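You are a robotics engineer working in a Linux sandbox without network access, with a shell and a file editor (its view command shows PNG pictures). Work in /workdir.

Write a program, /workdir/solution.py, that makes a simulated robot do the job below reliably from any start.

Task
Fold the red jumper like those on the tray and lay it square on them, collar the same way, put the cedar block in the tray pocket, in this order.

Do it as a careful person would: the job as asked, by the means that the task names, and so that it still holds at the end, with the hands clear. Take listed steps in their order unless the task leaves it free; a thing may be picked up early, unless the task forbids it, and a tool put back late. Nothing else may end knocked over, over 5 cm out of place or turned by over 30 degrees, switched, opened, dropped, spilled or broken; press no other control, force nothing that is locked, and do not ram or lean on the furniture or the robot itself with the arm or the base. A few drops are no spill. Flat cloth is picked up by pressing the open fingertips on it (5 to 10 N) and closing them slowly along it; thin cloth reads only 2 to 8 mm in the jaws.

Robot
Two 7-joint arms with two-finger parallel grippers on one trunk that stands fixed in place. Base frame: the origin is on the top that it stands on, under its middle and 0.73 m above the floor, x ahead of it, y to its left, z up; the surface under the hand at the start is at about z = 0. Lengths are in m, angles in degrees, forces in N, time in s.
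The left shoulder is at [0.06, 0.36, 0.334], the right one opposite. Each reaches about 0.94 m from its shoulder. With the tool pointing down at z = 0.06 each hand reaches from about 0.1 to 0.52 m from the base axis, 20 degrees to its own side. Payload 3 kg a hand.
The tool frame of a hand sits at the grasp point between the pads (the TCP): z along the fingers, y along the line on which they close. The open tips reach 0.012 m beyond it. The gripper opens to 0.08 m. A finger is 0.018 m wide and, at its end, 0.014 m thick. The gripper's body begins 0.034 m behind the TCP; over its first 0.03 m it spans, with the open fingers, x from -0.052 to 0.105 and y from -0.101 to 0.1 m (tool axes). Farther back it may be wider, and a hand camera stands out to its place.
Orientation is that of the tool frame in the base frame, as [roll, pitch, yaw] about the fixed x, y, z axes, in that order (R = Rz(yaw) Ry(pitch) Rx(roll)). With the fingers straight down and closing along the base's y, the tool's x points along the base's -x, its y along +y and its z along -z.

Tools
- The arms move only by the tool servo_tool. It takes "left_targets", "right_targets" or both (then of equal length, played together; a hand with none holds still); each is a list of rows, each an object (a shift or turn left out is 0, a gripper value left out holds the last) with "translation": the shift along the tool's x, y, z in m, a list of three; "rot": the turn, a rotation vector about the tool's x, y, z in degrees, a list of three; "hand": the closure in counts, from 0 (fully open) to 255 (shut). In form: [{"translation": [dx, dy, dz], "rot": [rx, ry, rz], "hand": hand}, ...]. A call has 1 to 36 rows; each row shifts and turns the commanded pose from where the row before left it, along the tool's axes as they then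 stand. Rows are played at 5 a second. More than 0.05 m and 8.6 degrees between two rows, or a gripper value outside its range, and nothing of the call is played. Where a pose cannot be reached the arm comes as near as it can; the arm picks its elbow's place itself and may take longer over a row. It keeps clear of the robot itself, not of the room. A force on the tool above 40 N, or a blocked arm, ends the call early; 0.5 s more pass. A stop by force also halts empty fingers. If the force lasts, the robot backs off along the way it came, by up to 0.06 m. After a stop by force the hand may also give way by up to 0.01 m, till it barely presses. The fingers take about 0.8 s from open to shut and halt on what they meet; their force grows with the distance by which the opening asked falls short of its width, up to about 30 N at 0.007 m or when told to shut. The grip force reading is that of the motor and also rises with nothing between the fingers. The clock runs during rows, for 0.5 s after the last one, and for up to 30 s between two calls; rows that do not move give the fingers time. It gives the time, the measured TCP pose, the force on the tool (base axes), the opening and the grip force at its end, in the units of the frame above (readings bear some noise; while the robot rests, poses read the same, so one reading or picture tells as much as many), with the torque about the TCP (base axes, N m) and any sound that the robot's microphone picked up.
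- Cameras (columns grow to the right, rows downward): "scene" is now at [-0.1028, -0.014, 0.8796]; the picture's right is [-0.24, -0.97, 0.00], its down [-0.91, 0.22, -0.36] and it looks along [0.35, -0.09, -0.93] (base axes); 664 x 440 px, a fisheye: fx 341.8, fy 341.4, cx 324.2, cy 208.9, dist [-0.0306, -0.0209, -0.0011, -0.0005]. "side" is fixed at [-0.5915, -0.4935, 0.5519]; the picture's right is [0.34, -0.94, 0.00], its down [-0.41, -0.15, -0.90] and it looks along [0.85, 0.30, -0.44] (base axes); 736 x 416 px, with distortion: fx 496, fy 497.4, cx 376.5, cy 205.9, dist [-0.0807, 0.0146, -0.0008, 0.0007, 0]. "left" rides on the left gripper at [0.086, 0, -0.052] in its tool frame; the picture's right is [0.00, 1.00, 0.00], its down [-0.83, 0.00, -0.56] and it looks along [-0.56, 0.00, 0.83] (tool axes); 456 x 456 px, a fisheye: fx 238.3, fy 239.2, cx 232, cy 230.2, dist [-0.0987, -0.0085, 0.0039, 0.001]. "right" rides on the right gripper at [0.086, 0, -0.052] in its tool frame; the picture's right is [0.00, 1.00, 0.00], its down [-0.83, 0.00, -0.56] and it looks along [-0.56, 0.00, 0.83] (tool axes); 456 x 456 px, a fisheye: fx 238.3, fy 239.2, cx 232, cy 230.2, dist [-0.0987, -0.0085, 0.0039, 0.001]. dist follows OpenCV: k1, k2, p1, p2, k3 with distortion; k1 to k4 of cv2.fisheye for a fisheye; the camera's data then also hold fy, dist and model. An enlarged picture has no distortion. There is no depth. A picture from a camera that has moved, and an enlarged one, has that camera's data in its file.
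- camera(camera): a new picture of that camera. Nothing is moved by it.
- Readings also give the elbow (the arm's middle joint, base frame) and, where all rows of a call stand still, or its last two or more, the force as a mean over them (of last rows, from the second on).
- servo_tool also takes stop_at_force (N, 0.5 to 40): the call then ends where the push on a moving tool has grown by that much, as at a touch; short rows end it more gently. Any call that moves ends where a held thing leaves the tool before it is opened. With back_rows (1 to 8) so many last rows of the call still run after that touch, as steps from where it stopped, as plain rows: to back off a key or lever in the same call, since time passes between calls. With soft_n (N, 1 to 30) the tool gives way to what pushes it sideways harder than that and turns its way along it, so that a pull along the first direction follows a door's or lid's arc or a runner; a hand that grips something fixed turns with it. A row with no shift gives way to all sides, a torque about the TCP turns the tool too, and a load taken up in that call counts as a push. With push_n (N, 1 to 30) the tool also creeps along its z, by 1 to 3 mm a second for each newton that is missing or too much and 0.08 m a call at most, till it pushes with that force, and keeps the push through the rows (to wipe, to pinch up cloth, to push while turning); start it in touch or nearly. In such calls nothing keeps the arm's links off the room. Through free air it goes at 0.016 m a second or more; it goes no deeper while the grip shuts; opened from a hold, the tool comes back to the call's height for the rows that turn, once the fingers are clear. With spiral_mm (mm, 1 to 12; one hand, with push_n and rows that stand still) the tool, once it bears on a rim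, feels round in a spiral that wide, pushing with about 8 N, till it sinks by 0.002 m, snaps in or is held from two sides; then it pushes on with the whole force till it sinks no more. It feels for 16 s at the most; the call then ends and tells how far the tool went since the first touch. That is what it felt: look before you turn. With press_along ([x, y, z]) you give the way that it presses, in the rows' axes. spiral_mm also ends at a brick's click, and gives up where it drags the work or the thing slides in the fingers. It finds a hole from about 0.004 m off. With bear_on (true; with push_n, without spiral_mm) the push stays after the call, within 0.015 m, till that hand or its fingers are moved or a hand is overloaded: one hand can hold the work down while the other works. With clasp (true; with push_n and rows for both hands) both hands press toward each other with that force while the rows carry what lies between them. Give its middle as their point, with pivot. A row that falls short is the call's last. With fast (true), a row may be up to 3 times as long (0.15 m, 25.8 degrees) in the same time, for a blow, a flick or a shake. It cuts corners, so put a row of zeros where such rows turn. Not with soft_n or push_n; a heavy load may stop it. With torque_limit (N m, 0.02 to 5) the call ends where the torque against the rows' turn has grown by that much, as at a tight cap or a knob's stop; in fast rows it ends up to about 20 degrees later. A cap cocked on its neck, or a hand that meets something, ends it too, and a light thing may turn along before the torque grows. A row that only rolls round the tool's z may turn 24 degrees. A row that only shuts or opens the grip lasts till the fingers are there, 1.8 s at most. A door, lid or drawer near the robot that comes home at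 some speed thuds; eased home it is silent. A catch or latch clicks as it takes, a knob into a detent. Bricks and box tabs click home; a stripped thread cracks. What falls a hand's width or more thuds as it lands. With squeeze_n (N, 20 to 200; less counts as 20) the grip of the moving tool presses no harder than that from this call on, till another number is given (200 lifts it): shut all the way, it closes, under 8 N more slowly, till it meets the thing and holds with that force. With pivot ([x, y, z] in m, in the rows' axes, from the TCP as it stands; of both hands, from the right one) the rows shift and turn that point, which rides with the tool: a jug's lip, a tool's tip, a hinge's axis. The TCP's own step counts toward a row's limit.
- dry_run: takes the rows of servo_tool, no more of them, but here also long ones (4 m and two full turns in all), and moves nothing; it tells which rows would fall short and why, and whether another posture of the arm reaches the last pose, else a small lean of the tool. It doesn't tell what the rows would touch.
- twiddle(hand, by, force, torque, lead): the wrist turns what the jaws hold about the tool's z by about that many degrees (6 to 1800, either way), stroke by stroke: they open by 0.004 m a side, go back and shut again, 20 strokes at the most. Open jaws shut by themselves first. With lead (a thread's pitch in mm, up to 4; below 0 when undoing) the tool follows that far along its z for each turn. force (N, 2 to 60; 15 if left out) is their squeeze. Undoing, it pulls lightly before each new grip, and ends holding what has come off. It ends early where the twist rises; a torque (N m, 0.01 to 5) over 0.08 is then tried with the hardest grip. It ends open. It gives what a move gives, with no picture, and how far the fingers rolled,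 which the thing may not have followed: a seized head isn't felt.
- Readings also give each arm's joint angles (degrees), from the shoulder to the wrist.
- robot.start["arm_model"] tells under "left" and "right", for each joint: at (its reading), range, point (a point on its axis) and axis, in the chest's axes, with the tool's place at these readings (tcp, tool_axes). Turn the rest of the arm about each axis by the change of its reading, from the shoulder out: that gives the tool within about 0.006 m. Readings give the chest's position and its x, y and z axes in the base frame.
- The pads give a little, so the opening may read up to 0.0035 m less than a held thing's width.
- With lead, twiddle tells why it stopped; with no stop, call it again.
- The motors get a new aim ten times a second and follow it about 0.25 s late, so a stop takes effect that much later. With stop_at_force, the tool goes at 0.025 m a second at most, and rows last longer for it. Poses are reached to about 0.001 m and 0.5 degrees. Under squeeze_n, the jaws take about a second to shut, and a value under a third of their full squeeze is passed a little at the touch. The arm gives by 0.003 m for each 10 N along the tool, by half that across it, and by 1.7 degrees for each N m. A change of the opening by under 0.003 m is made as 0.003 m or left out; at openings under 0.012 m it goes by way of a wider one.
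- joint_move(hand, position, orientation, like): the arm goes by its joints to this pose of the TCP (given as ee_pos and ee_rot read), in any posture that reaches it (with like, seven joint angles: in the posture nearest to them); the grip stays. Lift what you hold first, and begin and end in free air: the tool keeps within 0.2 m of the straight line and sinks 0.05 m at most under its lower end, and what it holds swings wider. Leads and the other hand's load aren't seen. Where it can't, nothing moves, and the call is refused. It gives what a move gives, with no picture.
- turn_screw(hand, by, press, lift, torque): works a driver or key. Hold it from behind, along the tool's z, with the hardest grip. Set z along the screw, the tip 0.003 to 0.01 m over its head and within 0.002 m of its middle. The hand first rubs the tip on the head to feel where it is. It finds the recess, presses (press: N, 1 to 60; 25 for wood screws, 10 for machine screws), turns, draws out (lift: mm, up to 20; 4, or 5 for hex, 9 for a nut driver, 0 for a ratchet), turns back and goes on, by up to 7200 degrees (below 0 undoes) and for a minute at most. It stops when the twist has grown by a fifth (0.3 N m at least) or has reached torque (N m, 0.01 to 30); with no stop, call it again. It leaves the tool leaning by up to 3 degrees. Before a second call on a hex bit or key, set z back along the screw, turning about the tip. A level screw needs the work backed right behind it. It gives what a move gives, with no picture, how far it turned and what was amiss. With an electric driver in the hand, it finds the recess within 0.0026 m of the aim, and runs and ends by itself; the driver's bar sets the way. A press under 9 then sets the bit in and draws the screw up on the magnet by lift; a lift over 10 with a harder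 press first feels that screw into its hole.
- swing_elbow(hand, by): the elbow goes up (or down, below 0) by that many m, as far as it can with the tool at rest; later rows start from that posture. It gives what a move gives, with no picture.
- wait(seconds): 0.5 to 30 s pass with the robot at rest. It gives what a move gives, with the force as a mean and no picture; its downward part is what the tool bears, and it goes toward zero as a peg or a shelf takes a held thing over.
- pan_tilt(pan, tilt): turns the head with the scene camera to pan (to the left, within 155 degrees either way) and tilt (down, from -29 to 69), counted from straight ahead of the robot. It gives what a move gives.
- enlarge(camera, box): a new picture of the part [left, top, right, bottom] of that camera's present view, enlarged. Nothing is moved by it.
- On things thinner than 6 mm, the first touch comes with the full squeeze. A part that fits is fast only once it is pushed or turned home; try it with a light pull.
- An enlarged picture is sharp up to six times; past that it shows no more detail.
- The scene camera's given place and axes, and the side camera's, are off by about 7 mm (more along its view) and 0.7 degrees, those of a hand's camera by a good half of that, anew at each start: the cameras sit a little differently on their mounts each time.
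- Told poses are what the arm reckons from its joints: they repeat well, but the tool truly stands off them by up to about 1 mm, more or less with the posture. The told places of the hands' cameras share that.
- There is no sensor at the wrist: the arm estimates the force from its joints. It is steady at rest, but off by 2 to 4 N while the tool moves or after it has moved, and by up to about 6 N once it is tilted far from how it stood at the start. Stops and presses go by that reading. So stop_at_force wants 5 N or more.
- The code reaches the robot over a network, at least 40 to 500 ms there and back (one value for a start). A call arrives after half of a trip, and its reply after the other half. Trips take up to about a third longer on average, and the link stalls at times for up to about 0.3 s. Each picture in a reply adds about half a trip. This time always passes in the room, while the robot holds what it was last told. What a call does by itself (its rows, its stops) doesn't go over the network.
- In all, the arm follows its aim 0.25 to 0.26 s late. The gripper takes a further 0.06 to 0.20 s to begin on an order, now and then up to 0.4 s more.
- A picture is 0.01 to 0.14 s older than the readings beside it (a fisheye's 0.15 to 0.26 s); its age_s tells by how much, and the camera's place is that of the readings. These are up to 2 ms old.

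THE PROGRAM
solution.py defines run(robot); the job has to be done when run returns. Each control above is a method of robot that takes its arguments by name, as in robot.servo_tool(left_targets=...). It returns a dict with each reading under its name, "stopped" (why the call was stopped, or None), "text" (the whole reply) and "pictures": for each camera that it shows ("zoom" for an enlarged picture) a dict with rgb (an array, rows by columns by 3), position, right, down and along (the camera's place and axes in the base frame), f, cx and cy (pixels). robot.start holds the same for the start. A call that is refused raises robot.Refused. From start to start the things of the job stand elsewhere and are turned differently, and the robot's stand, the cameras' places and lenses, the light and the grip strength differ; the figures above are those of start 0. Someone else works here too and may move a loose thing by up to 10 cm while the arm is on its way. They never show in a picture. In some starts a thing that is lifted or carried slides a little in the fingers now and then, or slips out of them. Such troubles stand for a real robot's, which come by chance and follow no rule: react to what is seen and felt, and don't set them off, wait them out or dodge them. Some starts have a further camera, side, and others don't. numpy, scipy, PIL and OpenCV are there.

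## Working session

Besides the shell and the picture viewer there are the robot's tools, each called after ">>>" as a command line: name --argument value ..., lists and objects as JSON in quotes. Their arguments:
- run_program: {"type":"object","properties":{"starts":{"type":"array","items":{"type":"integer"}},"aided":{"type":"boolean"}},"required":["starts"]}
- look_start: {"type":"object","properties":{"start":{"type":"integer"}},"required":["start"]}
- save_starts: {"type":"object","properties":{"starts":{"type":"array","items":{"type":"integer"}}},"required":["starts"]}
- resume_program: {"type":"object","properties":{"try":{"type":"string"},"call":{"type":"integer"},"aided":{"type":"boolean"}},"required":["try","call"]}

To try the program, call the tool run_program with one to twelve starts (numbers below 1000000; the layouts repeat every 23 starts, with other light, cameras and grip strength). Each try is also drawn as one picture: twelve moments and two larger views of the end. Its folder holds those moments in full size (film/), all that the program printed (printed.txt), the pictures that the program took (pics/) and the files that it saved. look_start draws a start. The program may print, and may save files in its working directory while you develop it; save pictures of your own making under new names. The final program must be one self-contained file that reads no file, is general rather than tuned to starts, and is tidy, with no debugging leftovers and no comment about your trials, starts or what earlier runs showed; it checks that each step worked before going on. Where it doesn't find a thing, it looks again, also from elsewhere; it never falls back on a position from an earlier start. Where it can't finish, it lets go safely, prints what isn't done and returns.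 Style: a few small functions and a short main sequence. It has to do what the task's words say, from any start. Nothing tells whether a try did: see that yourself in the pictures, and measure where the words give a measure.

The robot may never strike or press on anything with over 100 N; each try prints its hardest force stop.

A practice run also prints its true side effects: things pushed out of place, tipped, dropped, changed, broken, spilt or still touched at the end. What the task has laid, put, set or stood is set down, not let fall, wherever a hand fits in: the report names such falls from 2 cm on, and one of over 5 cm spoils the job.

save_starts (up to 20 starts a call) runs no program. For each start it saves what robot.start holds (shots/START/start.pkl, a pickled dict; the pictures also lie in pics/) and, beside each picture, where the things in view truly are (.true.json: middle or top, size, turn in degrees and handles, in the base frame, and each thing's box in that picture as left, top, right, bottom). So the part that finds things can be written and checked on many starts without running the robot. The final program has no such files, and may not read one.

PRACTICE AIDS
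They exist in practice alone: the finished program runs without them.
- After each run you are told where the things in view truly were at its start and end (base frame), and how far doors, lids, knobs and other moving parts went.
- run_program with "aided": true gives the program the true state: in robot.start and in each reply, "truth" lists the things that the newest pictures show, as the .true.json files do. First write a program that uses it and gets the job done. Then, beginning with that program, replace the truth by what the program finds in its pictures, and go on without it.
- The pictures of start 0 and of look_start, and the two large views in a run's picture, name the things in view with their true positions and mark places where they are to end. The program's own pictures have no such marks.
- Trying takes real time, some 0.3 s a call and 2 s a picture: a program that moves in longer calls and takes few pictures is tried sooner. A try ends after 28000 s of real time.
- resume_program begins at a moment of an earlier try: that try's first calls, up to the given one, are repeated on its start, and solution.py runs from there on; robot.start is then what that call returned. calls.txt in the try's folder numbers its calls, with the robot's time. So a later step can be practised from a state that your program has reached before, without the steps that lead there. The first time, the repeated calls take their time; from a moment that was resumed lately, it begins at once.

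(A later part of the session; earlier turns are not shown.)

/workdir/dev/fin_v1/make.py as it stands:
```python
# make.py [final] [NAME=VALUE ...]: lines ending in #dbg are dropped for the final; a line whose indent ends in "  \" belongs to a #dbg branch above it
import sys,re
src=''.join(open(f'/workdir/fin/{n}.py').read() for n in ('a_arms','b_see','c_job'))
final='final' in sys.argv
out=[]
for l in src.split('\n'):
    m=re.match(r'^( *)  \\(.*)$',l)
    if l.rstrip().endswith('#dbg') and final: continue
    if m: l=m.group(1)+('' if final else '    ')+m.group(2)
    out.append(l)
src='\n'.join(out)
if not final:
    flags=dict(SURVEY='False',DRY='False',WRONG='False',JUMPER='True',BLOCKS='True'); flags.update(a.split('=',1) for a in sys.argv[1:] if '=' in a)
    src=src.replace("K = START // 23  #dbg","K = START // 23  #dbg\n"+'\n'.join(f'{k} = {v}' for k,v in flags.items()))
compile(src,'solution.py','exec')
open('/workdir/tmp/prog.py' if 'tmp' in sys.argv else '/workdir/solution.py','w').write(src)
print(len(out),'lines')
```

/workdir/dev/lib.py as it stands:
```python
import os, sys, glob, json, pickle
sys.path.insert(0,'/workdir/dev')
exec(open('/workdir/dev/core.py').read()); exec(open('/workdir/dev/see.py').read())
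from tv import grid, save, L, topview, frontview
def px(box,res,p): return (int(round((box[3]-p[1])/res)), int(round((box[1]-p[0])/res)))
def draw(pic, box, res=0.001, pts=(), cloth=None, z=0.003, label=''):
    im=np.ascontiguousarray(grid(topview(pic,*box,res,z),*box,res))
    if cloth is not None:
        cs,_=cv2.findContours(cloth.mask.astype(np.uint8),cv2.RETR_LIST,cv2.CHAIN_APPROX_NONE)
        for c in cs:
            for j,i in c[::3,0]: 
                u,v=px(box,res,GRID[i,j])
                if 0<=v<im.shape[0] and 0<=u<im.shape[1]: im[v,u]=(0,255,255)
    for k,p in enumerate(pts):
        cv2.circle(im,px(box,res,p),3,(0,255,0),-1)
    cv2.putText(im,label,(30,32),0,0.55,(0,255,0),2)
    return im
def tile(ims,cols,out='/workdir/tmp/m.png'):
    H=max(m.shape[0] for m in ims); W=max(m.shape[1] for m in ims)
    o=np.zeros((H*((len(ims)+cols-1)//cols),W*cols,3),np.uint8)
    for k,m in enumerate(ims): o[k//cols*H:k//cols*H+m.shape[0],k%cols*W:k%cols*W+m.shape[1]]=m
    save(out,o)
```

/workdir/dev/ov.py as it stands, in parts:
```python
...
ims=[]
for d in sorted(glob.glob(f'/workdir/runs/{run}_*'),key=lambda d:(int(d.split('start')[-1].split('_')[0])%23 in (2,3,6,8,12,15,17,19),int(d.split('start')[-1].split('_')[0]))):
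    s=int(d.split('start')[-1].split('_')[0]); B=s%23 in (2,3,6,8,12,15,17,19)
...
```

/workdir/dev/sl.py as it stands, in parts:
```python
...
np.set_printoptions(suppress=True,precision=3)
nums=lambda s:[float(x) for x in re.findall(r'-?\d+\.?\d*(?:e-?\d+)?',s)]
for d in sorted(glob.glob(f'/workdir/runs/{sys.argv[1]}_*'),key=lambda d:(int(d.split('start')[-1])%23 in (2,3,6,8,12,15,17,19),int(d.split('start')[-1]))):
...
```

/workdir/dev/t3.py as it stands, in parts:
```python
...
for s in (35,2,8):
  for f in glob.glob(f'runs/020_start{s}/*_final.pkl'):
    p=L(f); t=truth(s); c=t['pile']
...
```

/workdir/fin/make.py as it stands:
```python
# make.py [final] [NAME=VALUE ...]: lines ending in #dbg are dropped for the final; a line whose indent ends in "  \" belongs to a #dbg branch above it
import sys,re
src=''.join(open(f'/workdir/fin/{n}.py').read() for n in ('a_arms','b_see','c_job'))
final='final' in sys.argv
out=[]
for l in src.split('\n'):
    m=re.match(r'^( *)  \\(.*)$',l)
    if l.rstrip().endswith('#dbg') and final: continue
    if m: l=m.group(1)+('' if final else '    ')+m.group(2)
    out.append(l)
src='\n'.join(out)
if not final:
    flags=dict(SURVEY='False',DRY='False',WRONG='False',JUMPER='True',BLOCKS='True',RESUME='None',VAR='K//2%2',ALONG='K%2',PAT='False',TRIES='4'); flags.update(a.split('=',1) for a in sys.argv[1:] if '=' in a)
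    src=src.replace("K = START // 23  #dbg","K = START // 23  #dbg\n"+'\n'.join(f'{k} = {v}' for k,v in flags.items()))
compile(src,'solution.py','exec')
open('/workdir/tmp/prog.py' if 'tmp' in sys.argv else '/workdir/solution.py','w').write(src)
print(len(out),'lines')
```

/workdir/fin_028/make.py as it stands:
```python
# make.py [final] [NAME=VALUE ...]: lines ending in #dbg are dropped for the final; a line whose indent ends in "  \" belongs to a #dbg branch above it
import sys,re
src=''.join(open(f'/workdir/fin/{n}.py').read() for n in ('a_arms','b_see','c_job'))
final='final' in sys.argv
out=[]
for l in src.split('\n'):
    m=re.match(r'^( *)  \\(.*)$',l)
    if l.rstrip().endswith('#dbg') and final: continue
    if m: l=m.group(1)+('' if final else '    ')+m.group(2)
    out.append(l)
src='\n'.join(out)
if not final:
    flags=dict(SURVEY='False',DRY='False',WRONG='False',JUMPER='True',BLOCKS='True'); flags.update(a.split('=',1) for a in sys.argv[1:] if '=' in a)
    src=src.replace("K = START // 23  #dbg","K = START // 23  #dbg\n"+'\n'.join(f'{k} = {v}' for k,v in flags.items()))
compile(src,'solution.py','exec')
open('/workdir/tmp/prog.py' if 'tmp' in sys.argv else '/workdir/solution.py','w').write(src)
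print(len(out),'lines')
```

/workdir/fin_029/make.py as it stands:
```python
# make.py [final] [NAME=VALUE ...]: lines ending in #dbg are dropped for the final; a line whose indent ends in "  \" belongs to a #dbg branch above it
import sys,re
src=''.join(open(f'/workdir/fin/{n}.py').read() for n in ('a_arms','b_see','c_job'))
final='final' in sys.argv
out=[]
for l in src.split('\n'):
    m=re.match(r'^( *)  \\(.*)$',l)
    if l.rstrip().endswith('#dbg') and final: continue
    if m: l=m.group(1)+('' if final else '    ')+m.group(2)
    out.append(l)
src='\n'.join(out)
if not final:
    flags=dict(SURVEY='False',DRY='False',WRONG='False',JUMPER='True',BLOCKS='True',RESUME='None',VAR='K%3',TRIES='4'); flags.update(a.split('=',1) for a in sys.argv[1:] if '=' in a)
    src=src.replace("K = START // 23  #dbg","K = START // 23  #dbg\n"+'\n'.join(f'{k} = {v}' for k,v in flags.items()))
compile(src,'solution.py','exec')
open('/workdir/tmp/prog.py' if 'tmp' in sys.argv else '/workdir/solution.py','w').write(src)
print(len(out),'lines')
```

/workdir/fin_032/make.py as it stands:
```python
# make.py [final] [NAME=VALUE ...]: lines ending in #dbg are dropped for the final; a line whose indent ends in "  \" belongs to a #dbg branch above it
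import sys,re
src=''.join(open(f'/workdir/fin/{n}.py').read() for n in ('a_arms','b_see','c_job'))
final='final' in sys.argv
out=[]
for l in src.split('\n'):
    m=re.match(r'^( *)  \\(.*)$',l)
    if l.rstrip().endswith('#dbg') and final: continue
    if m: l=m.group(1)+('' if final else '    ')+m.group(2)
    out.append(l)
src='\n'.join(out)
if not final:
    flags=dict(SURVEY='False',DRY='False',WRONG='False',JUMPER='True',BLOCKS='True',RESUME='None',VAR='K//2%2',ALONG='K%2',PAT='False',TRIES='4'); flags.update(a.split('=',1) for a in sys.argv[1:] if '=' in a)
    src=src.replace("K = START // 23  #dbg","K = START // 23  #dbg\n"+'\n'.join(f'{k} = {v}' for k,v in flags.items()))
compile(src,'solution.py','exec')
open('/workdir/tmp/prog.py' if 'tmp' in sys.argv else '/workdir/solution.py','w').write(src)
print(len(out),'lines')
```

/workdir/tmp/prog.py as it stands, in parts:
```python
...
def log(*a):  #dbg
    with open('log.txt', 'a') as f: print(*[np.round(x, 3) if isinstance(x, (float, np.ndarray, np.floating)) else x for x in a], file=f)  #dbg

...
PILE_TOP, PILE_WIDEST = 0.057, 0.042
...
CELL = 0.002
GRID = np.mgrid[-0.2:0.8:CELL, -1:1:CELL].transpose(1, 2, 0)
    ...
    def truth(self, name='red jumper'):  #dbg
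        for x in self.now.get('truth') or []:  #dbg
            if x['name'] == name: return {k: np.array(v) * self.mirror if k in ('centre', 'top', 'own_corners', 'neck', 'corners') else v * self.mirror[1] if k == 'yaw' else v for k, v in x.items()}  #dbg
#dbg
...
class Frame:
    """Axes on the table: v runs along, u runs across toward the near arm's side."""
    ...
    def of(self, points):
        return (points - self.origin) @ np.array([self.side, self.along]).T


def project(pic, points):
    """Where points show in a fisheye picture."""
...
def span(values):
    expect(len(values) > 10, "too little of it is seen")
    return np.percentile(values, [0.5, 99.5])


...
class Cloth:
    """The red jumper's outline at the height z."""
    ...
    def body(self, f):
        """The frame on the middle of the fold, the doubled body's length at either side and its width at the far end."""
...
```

```bash
cd /workdir; grep -H "^Tlay" runs/02[3-9]*/log.txt runs/03*/log.txt | sed 's/runs.//; s/.log.txt:Tlay//; s/turn//' | cut -c1-150 | awk '{$1=$1};1' | tail -70; grep -l "neck on top" runs/*/log.txt
```

```text
028_start0 [0.544 0.397] 5.032 lengths [0.224 0.215] hem 0.255 creases 0.032 neck [-0.02 0.133]
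028_start16 [0.494 0.392] 2.035 lengths [0.203 0.202] hem 0.252 creases 0.025 neck [-0.001 0.15 ]
028_start2 [0.256 0.301] -1.876 lengths [0.2 0.2] hem 0.247 creases 0.025 neck [-0.002 0.139]
028_start24 [0.549 0.433] 7.946 lengths [0.181 0.187] hem 0.257 creases 0.086 neck [0.005 0.123]
028_start24 [0.52 0.389] 0.0 lengths [0.208 0.206] hem 0.25 creases 0.033 neck [0. 0.154]
028_start24 [0.557 0.413] 3.429 lengths [0.21 0.206] hem 0.259 creases 0.03 neck [0.004 0.153]
028_start24 [0.561 0.387] 3.807 lengths [0.209 0.206] hem 0.257 creases 0.03 neck [0.001 0.153]
028_start24 [0.553 0.404] 0.968 lengths [0.21 0.206] hem 0.254 creases 0.03 neck [0.002 0.155]
028_start24 [0.559 0.387] 5.975 lengths [0.209 0.206] hem 0.253 creases 0.033 neck [-0.001 0.154]
028_start31 [0.211 0.198] -0.971 lengths [0.2 0.2] hem 0.246 creases 0.019 neck [-0.003 0.143]
028_start35 [0.266 0.242] -1.938 lengths [0.206 0.204] hem 0.256 creases 0.023 neck [-0.006 0.146]
028_start41 [0.56 0.398] 2.423 lengths [0.219 0.214] hem 0.255 creases 0.038 neck [-0.022 -0.003]
028_start41 [0.501 0.385] 0.968 lengths [0.206 0.202] hem 0.252 creases 0.027 neck [0.002 0.143]
028_start49 [0.26 0.267] -1.717 lengths [0.206 0.204] hem 0.246 creases 0.026 neck [0.003 0.136]
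028_start51 [0.562 0.385] 4.817 lengths [0.226 0.217] hem 0.254 creases 0.034 neck [-0.013 0.135]
028_start60 [0.534 0.382] 4.301 lengths [0.212 0.203] hem 0.249 creases 0.031 neck [-0.003 0.144]
028_start79 [0.507 0.373] 0.954 lengths [0.208 0.206] hem 0.256 creases 0.031 neck [0.003 0.143]
028_start84 [0.21 0.302] -4.638 lengths [0.222 0.222] hem 0.251 creases 0.042 neck [-0.029 0.067]
028_start84 [0.25 0.271] -2.857 lengths [0.205 0.202] hem 0.25 creases 0.031 neck [0.001 0.142]
029_start0 [0.509 0.396] 2.322 lengths [0.213 0.21 ] hem 0.254 creases 0.028 neck [-0.011 0.14 ]
029_start101 [0.497 0.392] 2.659 lengths [0.216 0.209] hem 0.255 creases 0.024 neck [-0.003 0.138]
029_start109 [0.246 0.284] 0.0 lengths [0.204 0.204] hem 0.252 creases 0.02 neck [-0.009 0.149]
029_start129 [0.488 0.386] 1.97 lengths [0.212 0.21 ] hem 0.256 creases 0.029 neck [-0.005 0.143]
029_start2 [0.253 0.297] -0.971 lengths [0.202 0.202] hem 0.248 creases 0.024 neck [-0.003 0.136]
029_start24 [0.505 0.387] -0.956 lengths [0.21 0.208] hem 0.256 creases 0.024 neck [0.007 0.147]
029_start26 [0.246 0.285] -1.911 lengths [0.204 0.206] hem 0.25 creases 0.024 neck [-0.005 0.137]
029_start51 [0.498 0.39 ] 0.0 lengths [0.21 0.206] hem 0.256 creases 0.03 neck [-0.004 0.144]
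029_start54 [0.212 0.2 ] 0.0 lengths [0.208 0.208] hem 0.256 creases 0.023 neck [-0.006 0.143]
029_start76 [0.498 0.401] 2.186 lengths [0.213 0.208] hem 0.255 creases 0.027 neck [-0.014 0.138]
029_start84 [0.221 0.29 ] -2.796 lengths [0.218 0.214] hem 0.243 creases 0.032 neck [-0.004 0.12 ]
029_start87 [0.472 0.382] 2.563 lengths [0.219 0.212] hem 0.258 creases 0.023 neck [-0.004 0.134]
032_start100 [0.195 0.198] -0.953 lengths [0.21 0.206] hem 0.254 creases 0.029 neck [0.002 0.15 ]
032_start20 [0.511 0.39 ] 1.208 lengths [0.215 0.214] hem 0.261 creases 0.025 neck [-0.01 0.141]
032_start23 [0.486 0.385] 4.305 lengths [0.217 0.21 ] hem 0.257 creases 0.026 neck [-0.01 0.137]
032_start29 [0.254 0.275] -2.004 lengths [0.206 0.206] hem 0.251 creases 0.029 neck [0.003 0.143]
032_start33 [0.473 0.378] 0.968 lengths [0.206 0.202] hem 0.255 creases 0.028 neck [0.003 0.145]
032_start39 [0.47 0.405] 2.668 lengths [0.211 0.209] hem 0.252 creases 0.036 neck [-0.013 0.133]
032_start42 [0.25 0.268] -1.875 lengths [0.208 0.206] hem 0.255 creases 0.028 neck [-0.001 0.147]
032_start61 [0.269 0.262] -0.954 lengths [0.208 0.206] hem 0.254 creases 0.02 neck [0. 0.145]
032_start67 [0.519 0.381] 2.572 lengths [0.212 0.209] hem 0.252 creases 0.034 neck [-0.002 0.143]
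032_start73 [0.493 0.389] 3.045 lengths [0.214 0.21 ] hem 0.255 creases 0.024 neck [-0.006 0.136]
032_start81 [0.255 0.237] -0.952 lengths [0.208 0.204] hem 0.252 creases 0.021 neck [0.001 0.149]
032_start82 [0.485 0.382] 3.618 lengths [0.218 0.214] hem 0.258 creases 0.025 neck [-0.007 0.136]
runs/028_start24/log.txt
runs/028_start41/log.txt
runs/028_start84/log.txt
```

```bash
cd /workdir; grep -B1 -E "^Tlay" runs/028_start24/log.txt | cut -c1-220; grep -l "^WRONG = True\|^WRONG = K" runs/*/solution.py | head; grep -h "^WRONG" runs/02*/solution.py | sort | uniq -c; M=0.45 python3 dev/raw.py 028 Tzoom 330 6 24,41,84,0,2
```

```text
    T [[0.543, 0.094, 0.007], [0.516, 0.745, 0.007], [0.452, 0.584, 0.003], [0.493, 0.277, 0.003]] [0.426, 0.421, 0.006] 0.51 0.031
Tlay [0.549 0.433] turn 7.946 lengths [0.181 0.187] hem 0.257 creases 0.086 neck [0.005 0.123]
--
    T [[0.527, 0.002, 0.006], [0.513, 0.764, 0.005], [0.416, 0.549, 0.005], [0.413, 0.227, 0.002]] [0.366, 0.389, 0.006] 0.63 0.031
Tlay [0.52  0.389] turn 0.0 lengths [0.208 0.206] hem 0.25 creases 0.033 neck [0.    0.154]
--
    T [[0.504, 0.04, 0.015], [0.505, 0.737, 0.015], [0.447, 0.567, 0.002], [0.455, 0.253, 0.003]] [0.404, 0.408, 0.006] 0.59 0.03
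Tlay [0.557 0.413] turn 3.429 lengths [0.21  0.206] hem 0.259 creases 0.03 neck [0.004 0.153]
--
    T [[0.494, 0.028, 0.013], [0.51, 0.769, 0.015], [0.448, 0.539, 0.003], [0.466, 0.221, 0.002]] [0.408, 0.378, 0.006] 0.6 0.031
Tlay [0.561 0.387] turn 3.807 lengths [0.209 0.206] hem 0.257 creases 0.03 neck [0.001 0.153]
--
    T [[0.509, 0.028, 0.02], [0.496, 0.741, 0.013], [0.446, 0.562, 0.003], [0.445, 0.244, 0.002]] [0.398, 0.404, 0.006] 0.6 0.03
Tlay [0.553 0.404] turn 0.968 lengths [0.21  0.206] hem 0.254 creases 0.03 neck [0.002 0.155]
--
    T [[0.485, 0.034, 0.003], [0.529, 0.755, 0.016], [0.438, 0.533, 0.002], [0.47, 0.218, 0.003]] [0.406, 0.37, 0.006] 0.59 0.03
Tlay [0.559 0.387] turn 5.975 lengths [0.209 0.206] hem 0.253 creases 0.033 neck [-0.001  0.154]
runs/028_start0/solution.py
runs/028_start16/solution.py
runs/028_start2/solution.py
runs/028_start24/solution.py
runs/028_start31/solution.py
runs/028_start35/solution.py
runs/028_start41/solution.py
runs/028_start49/solution.py
runs/028_start51/solution.py
runs/028_start60/solution.py
     70 WRONG = False
     12 WRONG = K==3
12
```

View /workdir/tmp/m.png

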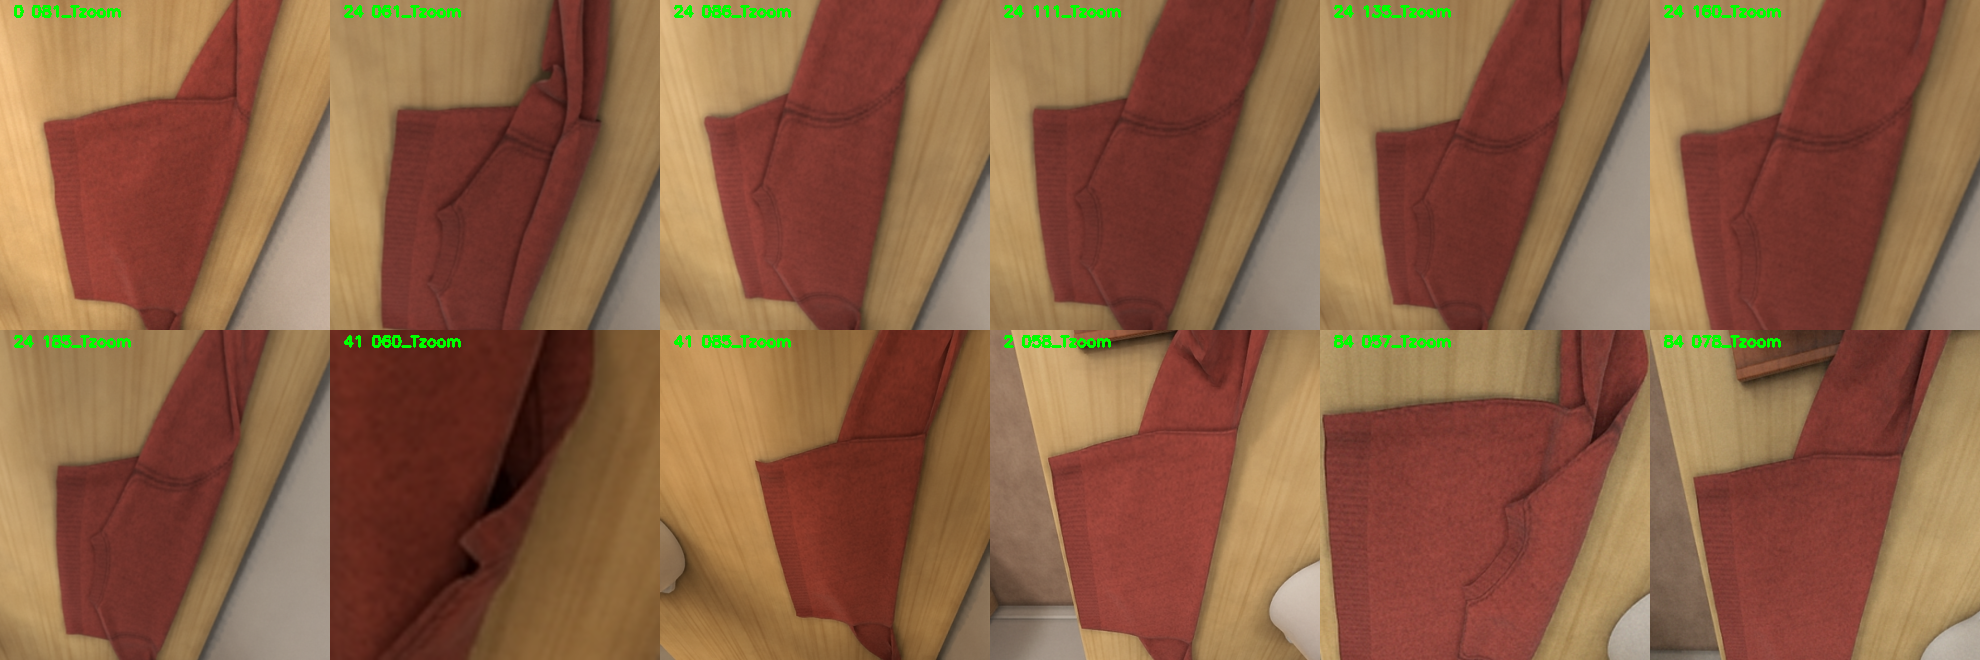

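```bash
cd /workdir; cat dev/lib.py | head -40; python3 fin/make.py tmp; cat > dev/t7.py <<'E'
import os,glob,re,pickle,sys
os.chdir('/workdir/tmp'); exec(open('/workdir/tmp/prog.py').read())
ims=[]; out=[]
for p in sorted(glob.glob('/workdir/runs/02[89]*/*_Tlay.pkl')+glob.glob('/workdir/runs/032*/*_Tlay.pkl')):
    pic=pickle.load(open(p,'rb')); s=int(p.split('start')[1].split('/')[0]); ahead=-1 if s%23 in (2,3,6,8,12,15,17,19) else 1
    t=pic['truth']; c=Cloth(pic); f=Frame((t['own_corners'][:2,0].mean(),t['own_corners'][:2,1].mean()),(-ahead,0))
    f,L,hem=c.body(f)
    U,V=np.meshgrid(np.arange(-0.13,0.13,0.001),np.arange(0,0.22,0.001))
    P=np.dstack([f.origin+U[...,None]*f.side+V[...,None]*f.along,np.full(U.shape,0.005)])
    px=project(pic,P).astype(np.float32); im=cv2.remap(pic['rgb'],px[...,0],px[...,1],cv2.INTER_CUBIC)
    g=np.log(im.astype(np.float32).sum(-1)+10)
    r=ndimage.gaussian_filter(g,(5,8))-ndimage.gaussian_filter(g,(1.2,8))
    w=(np.abs(U)<0.09)&(V>0.03)&(V<L.min()-0.045)
    out.append((round(float(r[w].max()),4),round(float(np.percentile(np.abs(r[w]),98)),4),p[14:-9],round(t['neck'][2],4),f.of(t['neck'][:2]).round(3)))
    v=np.clip(128-r*3000,0,255).astype(np.uint8); v=np.dstack([v]*3); cv2.putText(v,p[14:-9].replace('start',''),(3,12),0,0.4,(0,255,0),1); ims.append(v)
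for o in sorted(out): print(*o)
while len(ims)%8: ims.append(ims[0]*0)
cv2.imwrite('m.png',np.vstack([np.hstack(ims[i:i+8]) for i in range(0,len(ims),8)]))
E
python3 dev/t7.py
```

```text
import os, sys, glob, json, pickle
sys.path.insert(0,'/workdir/dev')
exec(open('/workdir/dev/core.py').read()); exec(open('/workdir/dev/see.py').read())
from tv import grid, save, L, topview, frontview
def px(box,res,p): return (int(round((box[3]-p[1])/res)), int(round((box[1]-p[0])/res)))
def draw(pic, box, res=0.001, pts=(), cloth=None, z=0.003, label=''):
    im=np.ascontiguousarray(grid(topview(pic,*box,res,z),*box,res))
    if cloth is not None:
        cs,_=cv2.findContours(cloth.mask.astype(np.uint8),cv2.RETR_LIST,cv2.CHAIN_APPROX_NONE)
        for c in cs:
            for j,i in c[::3,0]: 
                u,v=px(box,res,GRID[i,j])
                if 0<=v<im.shape[0] and 0<=u<im.shape[1]: im[v,u]=(0,255,255)
    for k,p in enumerate(pts):
        cv2.circle(im,px(box,res,p),3,(0,255,0),-1)
    cv2.putText(im,label,(30,32),0,0.55,(0,255,0),2)
    return im
def tile(ims,cols,out='/workdir/tmp/m.png'):
    H=max(m.shape[0] for m in ims); W=max(m.shape[1] for m in ims)
    o=np.zeros((H*((len(ims)+cols-1)//cols),W*cols,3),np.uint8)
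    for k,m in enumerate(ims): o[k//cols*H:k//cols*H+m.shape[0],k%cols*W:k%cols*W+m.shape[1]]=m
    save(out,o)
959 lines
0.013 0.0098 029_start109/058 0.002 [-0.01   0.149]
0.0139 0.0101 028_start31/055 0.002 [-0.003  0.143]
0.0161 0.0106 032_start61/056 0.002 [0.    0.145]
0.0162 0.0111 032_start81/058 0.002 [0.001 0.149]
0.0162 0.0123 028_start35/058 0.002 [-0.006  0.146]
0.0167 0.0117 029_start54/057 0.002 [-0.006  0.143]
0.0179 0.0125 029_start87/060 0.002 [-0.004  0.134]
0.0181 0.0134 028_start16/067 0.002 [-0.001  0.15 ]
0.0182 0.0136 029_start76/061 0.002 [-0.014  0.138]
0.0185 0.0119 029_start26/055 0.002 [-0.005  0.137]
0.0194 0.0125 029_start2/057 0.002 [-0.003  0.136]
0.0194 0.0128 028_start49/056 0.002 [0.003 0.136]
0.0194 0.0134 032_start29/066 0.002 [-0.     0.142]
0.0194 0.0141 029_start51/061 0.002 [-0.004  0.144]
0.0199 0.0154 028_start84/077 0.002 [0.    0.142]
0.0202 0.0132 029_start24/079 0.002 [0.007 0.147]
0.0202 0.0139 032_start23/071 0.002 [-0.012  0.137]
0.0204 0.0137 028_start2/057 0.002 [-0.002  0.139]
0.0209 0.0133 032_start20/059 0.002 [-0.01   0.141]
0.022 0.0144 028_start41/084 0.002 [0.002 0.143]
0.0221 0.0137 032_start82/060 0.002 [-0.009  0.136]
0.0221 0.0138 032_start73/060 0.002 [-0.006  0.136]
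0.0224 0.0137 029_start101/065 0.002 [-0.003  0.138]
0.0227 0.0146 032_start42/083 0.002 [-0.001  0.147]
0.0232 0.0137 029_start0/072 0.002 [-0.009  0.14 ]
0.0239 0.0157 028_start0/080 0.002 [-0.019  0.133]
0.0256 0.0151 032_start100/068 0.002 [0.002 0.15 ]
0.0263 0.0173 032_start33/063 0.002 [0.003 0.145]
0.0267 0.018 028_start79/061 0.002 [0.003 0.143]
0.0271 0.0169 028_start51/074 0.002 [-0.013  0.135]
0.0281 0.017 028_start60/067 0.002 [-0.006  0.143]
0.0282 0.0175 032_start67/117 0.002 [-0.002  0.143]
0.0285 0.0192 028_start41/059 0.016 [-0.031 -0.002]
0.0292 0.023 028_start24/134 0.006 [0.001 0.153]
0.0299 0.0177 029_start84/107 0.002 [-0.007  0.12 ]
0.0306 0.0149 029_start129/059 0.002 [-0.005  0.143]
0.0328 0.0187 032_start39/060 0.002 [-0.013  0.133]
0.034 0.0231 028_start24/184 0.006 [-0.004  0.154]
0.0373 0.0234 028_start24/159 0.006 [0.002 0.155]
0.0422 0.0231 028_start24/110 0.006 [0.004 0.153]
0.0433 0.0226 028_start24/085 0.006 [0.    0.154]
0.0584 0.03 028_start84/056 0.006 [-0.029  0.067]
0.1152 0.0771 028_start24/060 0.006 [0.002 0.123]
```

View /workdir/tmp/m.png

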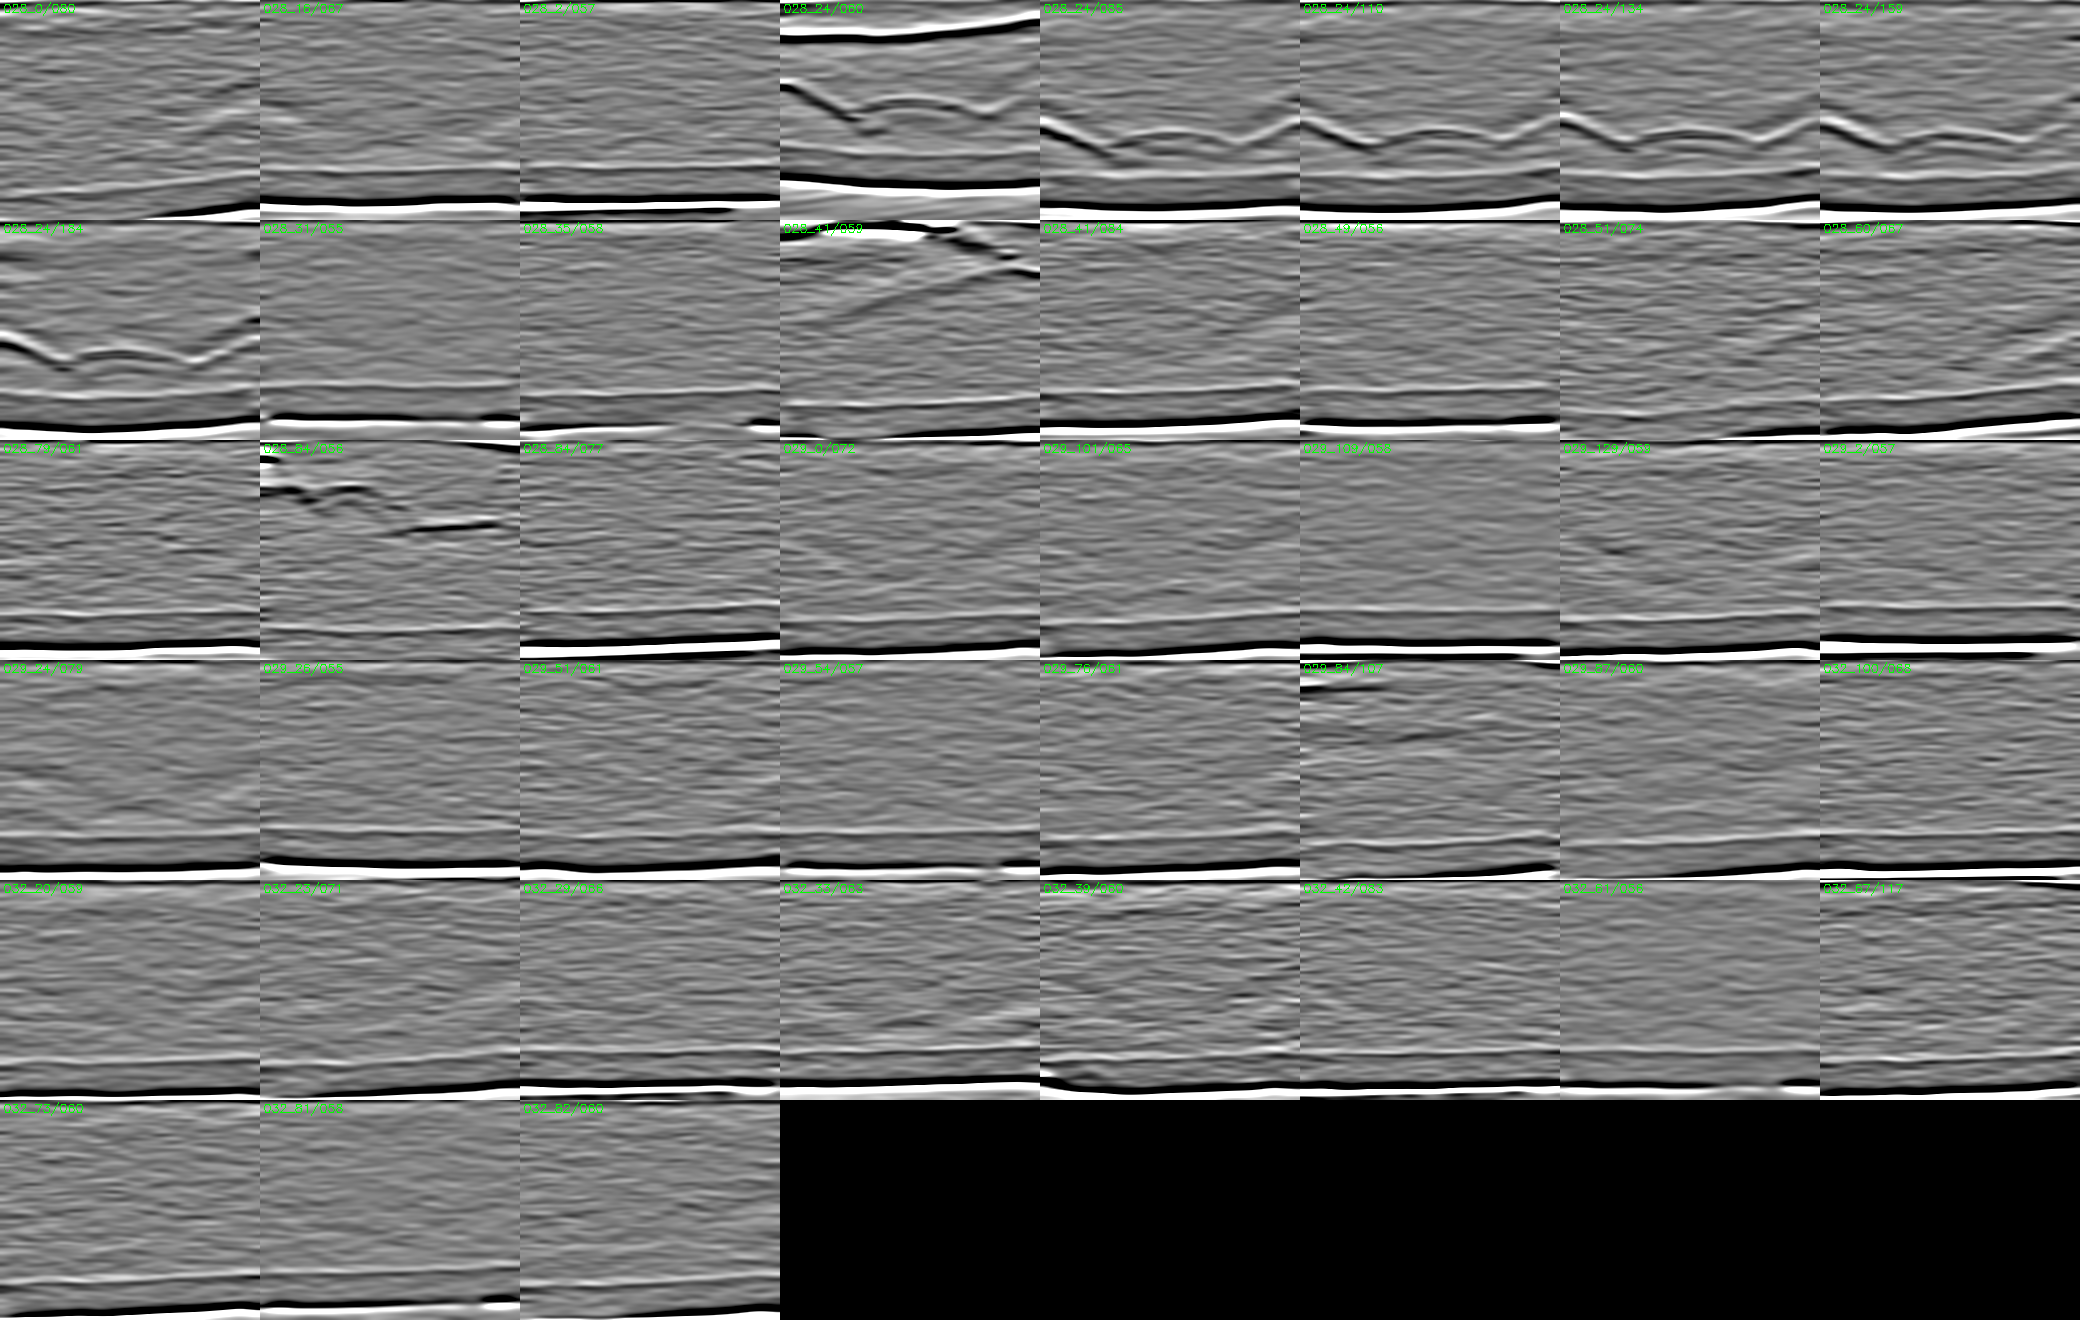

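```bash
cd /workdir; cat > dev/t8.py <<'E'
import os,glob,re,pickle,sys
os.chdir('/workdir/tmp'); exec(open('/workdir/tmp/prog.py').read())
out=[]
def shoulders(c,f,slope,s1,s2):
    u,v=np.moveaxis(f.of(GRID),-1,0)
    lines=cv2.GaussianBlur(c.light,(0,0),s1)-cv2.GaussianBlur(c.light,(0,0),s2) if s1 else c.light-cv2.GaussianBlur(c.light,(0,0),s2)
    rows=((v+slope*np.abs(u))/CELL).astype(int)
    return [np.ptp(ndimage.mean(lines,rows*(np.abs(u-at)<0.028),range(int((0.105+slope*0.085)/CELL),int((0.15+slope*0.085)/CELL)))) for at in (-0.085,0.085)]
for p in sorted(glob.glob('/workdir/runs/02[89]*/*_Tlay.pkl')+glob.glob('/workdir/runs/032*/*_Tlay.pkl')):
    pic=pickle.load(open(p,'rb')); s=int(p.split('start')[1].split('/')[0]); ahead=-1 if s%23 in (2,3,6,8,12,15,17,19) else 1
    t=pic['truth']; c=Cloth(pic); f=Frame((t['own_corners'][:2,0].mean(),t['own_corners'][:2,1].mean()),(-ahead,0))
    f,L,hem=c.body(f)
    out.append((t['neck'][2]>0.003,p[14:-9],[np.round(shoulders(c,f,*a),3) for a in ((0.45,0,2.5),(0.55,0,2.5),(0.45,0,4))]))
for o in sorted(out,key=lambda o:sum(o[2][0]))[-16:]: print(*o)
E
python3 dev/t8.py
```

```text
False 032_start42/083 [array([0.03 , 0.016]), array([0.027, 0.017]), array([0.045, 0.025])]
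False 029_start0/072 [array([0.029, 0.022]), array([0.032, 0.021]), array([0.045, 0.042])]
False 029_start24/079 [array([0.025, 0.026]), array([0.023, 0.027]), array([0.044, 0.05 ])]
False 028_start16/067 [array([0.027, 0.026]), array([0.027, 0.025]), array([0.046, 0.049])]
False 029_start129/059 [array([0.029, 0.025]), array([0.029, 0.021]), array([0.051, 0.043])]
False 028_start51/074 [array([0.016, 0.039]), array([0.02 , 0.042]), array([0.022, 0.069])]
False 032_start33/063 [array([0.026, 0.035]), array([0.024, 0.029]), array([0.043, 0.06 ])]
False 032_start39/060 [array([0.032, 0.031]), array([0.027, 0.032]), array([0.054, 0.057])]
False 028_start0/080 [array([0.022, 0.048]), array([0.018, 0.047]), array([0.031, 0.079])]
False 028_start60/067 [array([0.017, 0.058]), array([0.015, 0.047]), array([0.021, 0.097])]
True 028_start24/060 [array([0.083, 0.055]), array([0.088, 0.052]), array([0.127, 0.079])]
True 028_start24/159 [array([0.087, 0.053]), array([0.068, 0.052]), array([0.128, 0.076])]
True 028_start24/110 [array([0.089, 0.063]), array([0.064, 0.065]), array([0.124, 0.087])]
True 028_start24/134 [array([0.076, 0.083]), array([0.065, 0.073]), array([0.111, 0.113])]
True 028_start24/184 [array([0.091, 0.078]), array([0.088, 0.065]), array([0.131, 0.102])]
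True 028_start24/085 [array([0.111, 0.065]), array([0.088, 0.053]), array([0.154, 0.092])]
```

```bash
cd /workdir; cat > dev/t9.py <<'E'
import os,glob,re,pickle,sys
os.chdir('/workdir/tmp'); exec(open('/workdir/tmp/prog.py').read())
ims=[]
for run in sys.argv[1].split(','):
 for d in sorted(glob.glob(f'/workdir/runs/{run}_*')):
  ps=sorted(glob.glob(d+'/*_final.pkl'))
  if not ps: continue
  L=[l for l in open(d+'/log.txt') if l.startswith('table')][-1]; n=[float(x) for x in re.findall(r'-?\d+\.?\d*',L)]
  f=Frame(n[2:4],n[4:6]); pic=pickle.load(open(ps[-1],'rb')); c=Cloth(pic,PILE_TOP+0.016)
  uv=f.of(c.points); e=np.array([span(x) for x in uv.T]); fill=len(uv)*CELL**2/np.ptp(e,axis=1).prod()
  u,v=np.moveaxis(f.of(GRID)-(e[0].mean(),e[1,1]),-1,0)
  lines=cv2.GaussianBlur(c.light,(0,0),3)-cv2.GaussianBlur(c.light,(0,0),0.7)
  inner=ndimage.binary_erosion(c.mask,iterations=5)
  chest=np.percentile(lines[inner&(v<-0.085)],98); neck=np.percentile(lines[inner&(np.abs(u)<0.03)&(v>-0.065)],95)
  sh=np.percentile(lines[inner&(np.abs(u)>0.05)&(v<-0.035)&(v>-0.085)],95)
  rim=np.abs(uv-e.mean(1))
  print(d[14:],'size',np.ptp(e,axis=1).round(3),'fill %.3f chest %.3f neck %.3f shoulders %.3f'%(fill,chest,neck,sh), 'top',pic['truth']['top_z'])
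  U,V=np.meshgrid(np.arange(-0.13,0.13,0.001),np.arange(-0.12,0.12,0.001))
  P=np.dstack([f.origin+U[...,None]*f.side+V[...,None]*f.along,np.full(U.shape,PILE_TOP+0.016)])
  px=project(pic,P).astype(np.float32); im=cv2.remap(pic['rgb'],px[...,0],px[...,1],cv2.INTER_CUBIC)[...,::-1].copy()
  ij=((P[...,:2]-GRID[0,0])/CELL).astype(np.float32); r=cv2.remap(lines,ij[...,1],ij[...,0],cv2.INTER_LINEAR)
  g=np.dstack([np.clip(200-r*1200,0,255).astype(np.uint8)]*3); cv2.putText(im,d[14:].replace('start',''),(3,12),0,0.45,(0,255,0),1); ims.append(np.vstack([im,g]))
while len(ims)%7: ims.append(ims[0]*0)
cv2.imwrite('m.png',np.vstack([np.hstack(ims[i:i+7]) for i in range(0,len(ims),7)]))
E
python3 dev/t9.py 029,032
```

```text
029_start0 size [0.189 0.149] fill 0.872 chest 0.071 neck 0.104 shoulders 0.183 top 0.124
029_start101 size [0.179 0.178] fill 0.931 chest 0.036 neck 0.040 shoulders 0.027 top 0.1
029_start109 size [0.167 0.16 ] fill 0.901 chest 0.061 neck 0.067 shoulders 0.205 top 0.113
029_start129 size [0.192 0.176] fill 0.808 chest 0.038 neck 0.168 shoulders 0.067 top 0.113
029_start2 size [0.166 0.162] fill 0.954 chest 0.031 neck 0.115 shoulders 0.057 top 0.101
029_start24 size [0.194 0.17 ] fill 0.890 chest 0.042 neck 0.055 shoulders 0.030 top 0.105
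029_start26 size [0.172 0.164] fill 0.906 chest 0.070 neck 0.047 shoulders 0.024 top 0.108
029_start51 size [0.187 0.169] fill 0.924 chest 0.078 neck 0.074 shoulders 0.049 top 0.111
029_start54 size [0.19  0.159] fill 0.907 chest 0.049 neck 0.090 shoulders 0.030 top 0.103
029_start76 size [0.192 0.19 ] fill 0.880 chest 0.039 neck 0.075 shoulders 0.028 top 0.099
029_start84 size [0.219 0.162] fill 0.871 chest 0.039 neck 0.193 shoulders 0.081 top 0.108
029_start87 size [0.178 0.159] fill 0.952 chest 0.064 neck 0.053 shoulders 0.031 top 0.109
032_start20 size [0.191 0.18 ] fill 0.967 chest 0.049 neck 0.070 shoulders 0.023 top 0.098
032_start23 size [0.205 0.179] fill 0.964 chest 0.039 neck 0.066 shoulders 0.028 top 0.091
032_start29 size [0.197 0.166] fill 0.981 chest 0.067 neck 0.174 shoulders 0.030 top 0.105
032_start39 size [0.196 0.168] fill 0.985 chest 0.054 neck 0.065 shoulders 0.040 top 0.092
032_start42 size [0.207 0.183] fill 0.838 chest 0.149 neck 0.213 shoulders 0.212 top 0.106
032_start61 size [0.179 0.157] fill 0.918 chest 0.055 neck 0.115 shoulders 0.065 top 0.125
032_start67 size [0.19  0.152] fill 0.870 chest 0.076 neck 0.022 shoulders 0.192 top 0.119
032_start81 size [0.207 0.175] fill 0.918 chest 0.070 neck 0.094 shoulders 0.022 top 0.105
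032_start82 size [0.2   0.176] fill 0.997 chest 0.050 neck 0.061 shoulders 0.021 top 0.092
```

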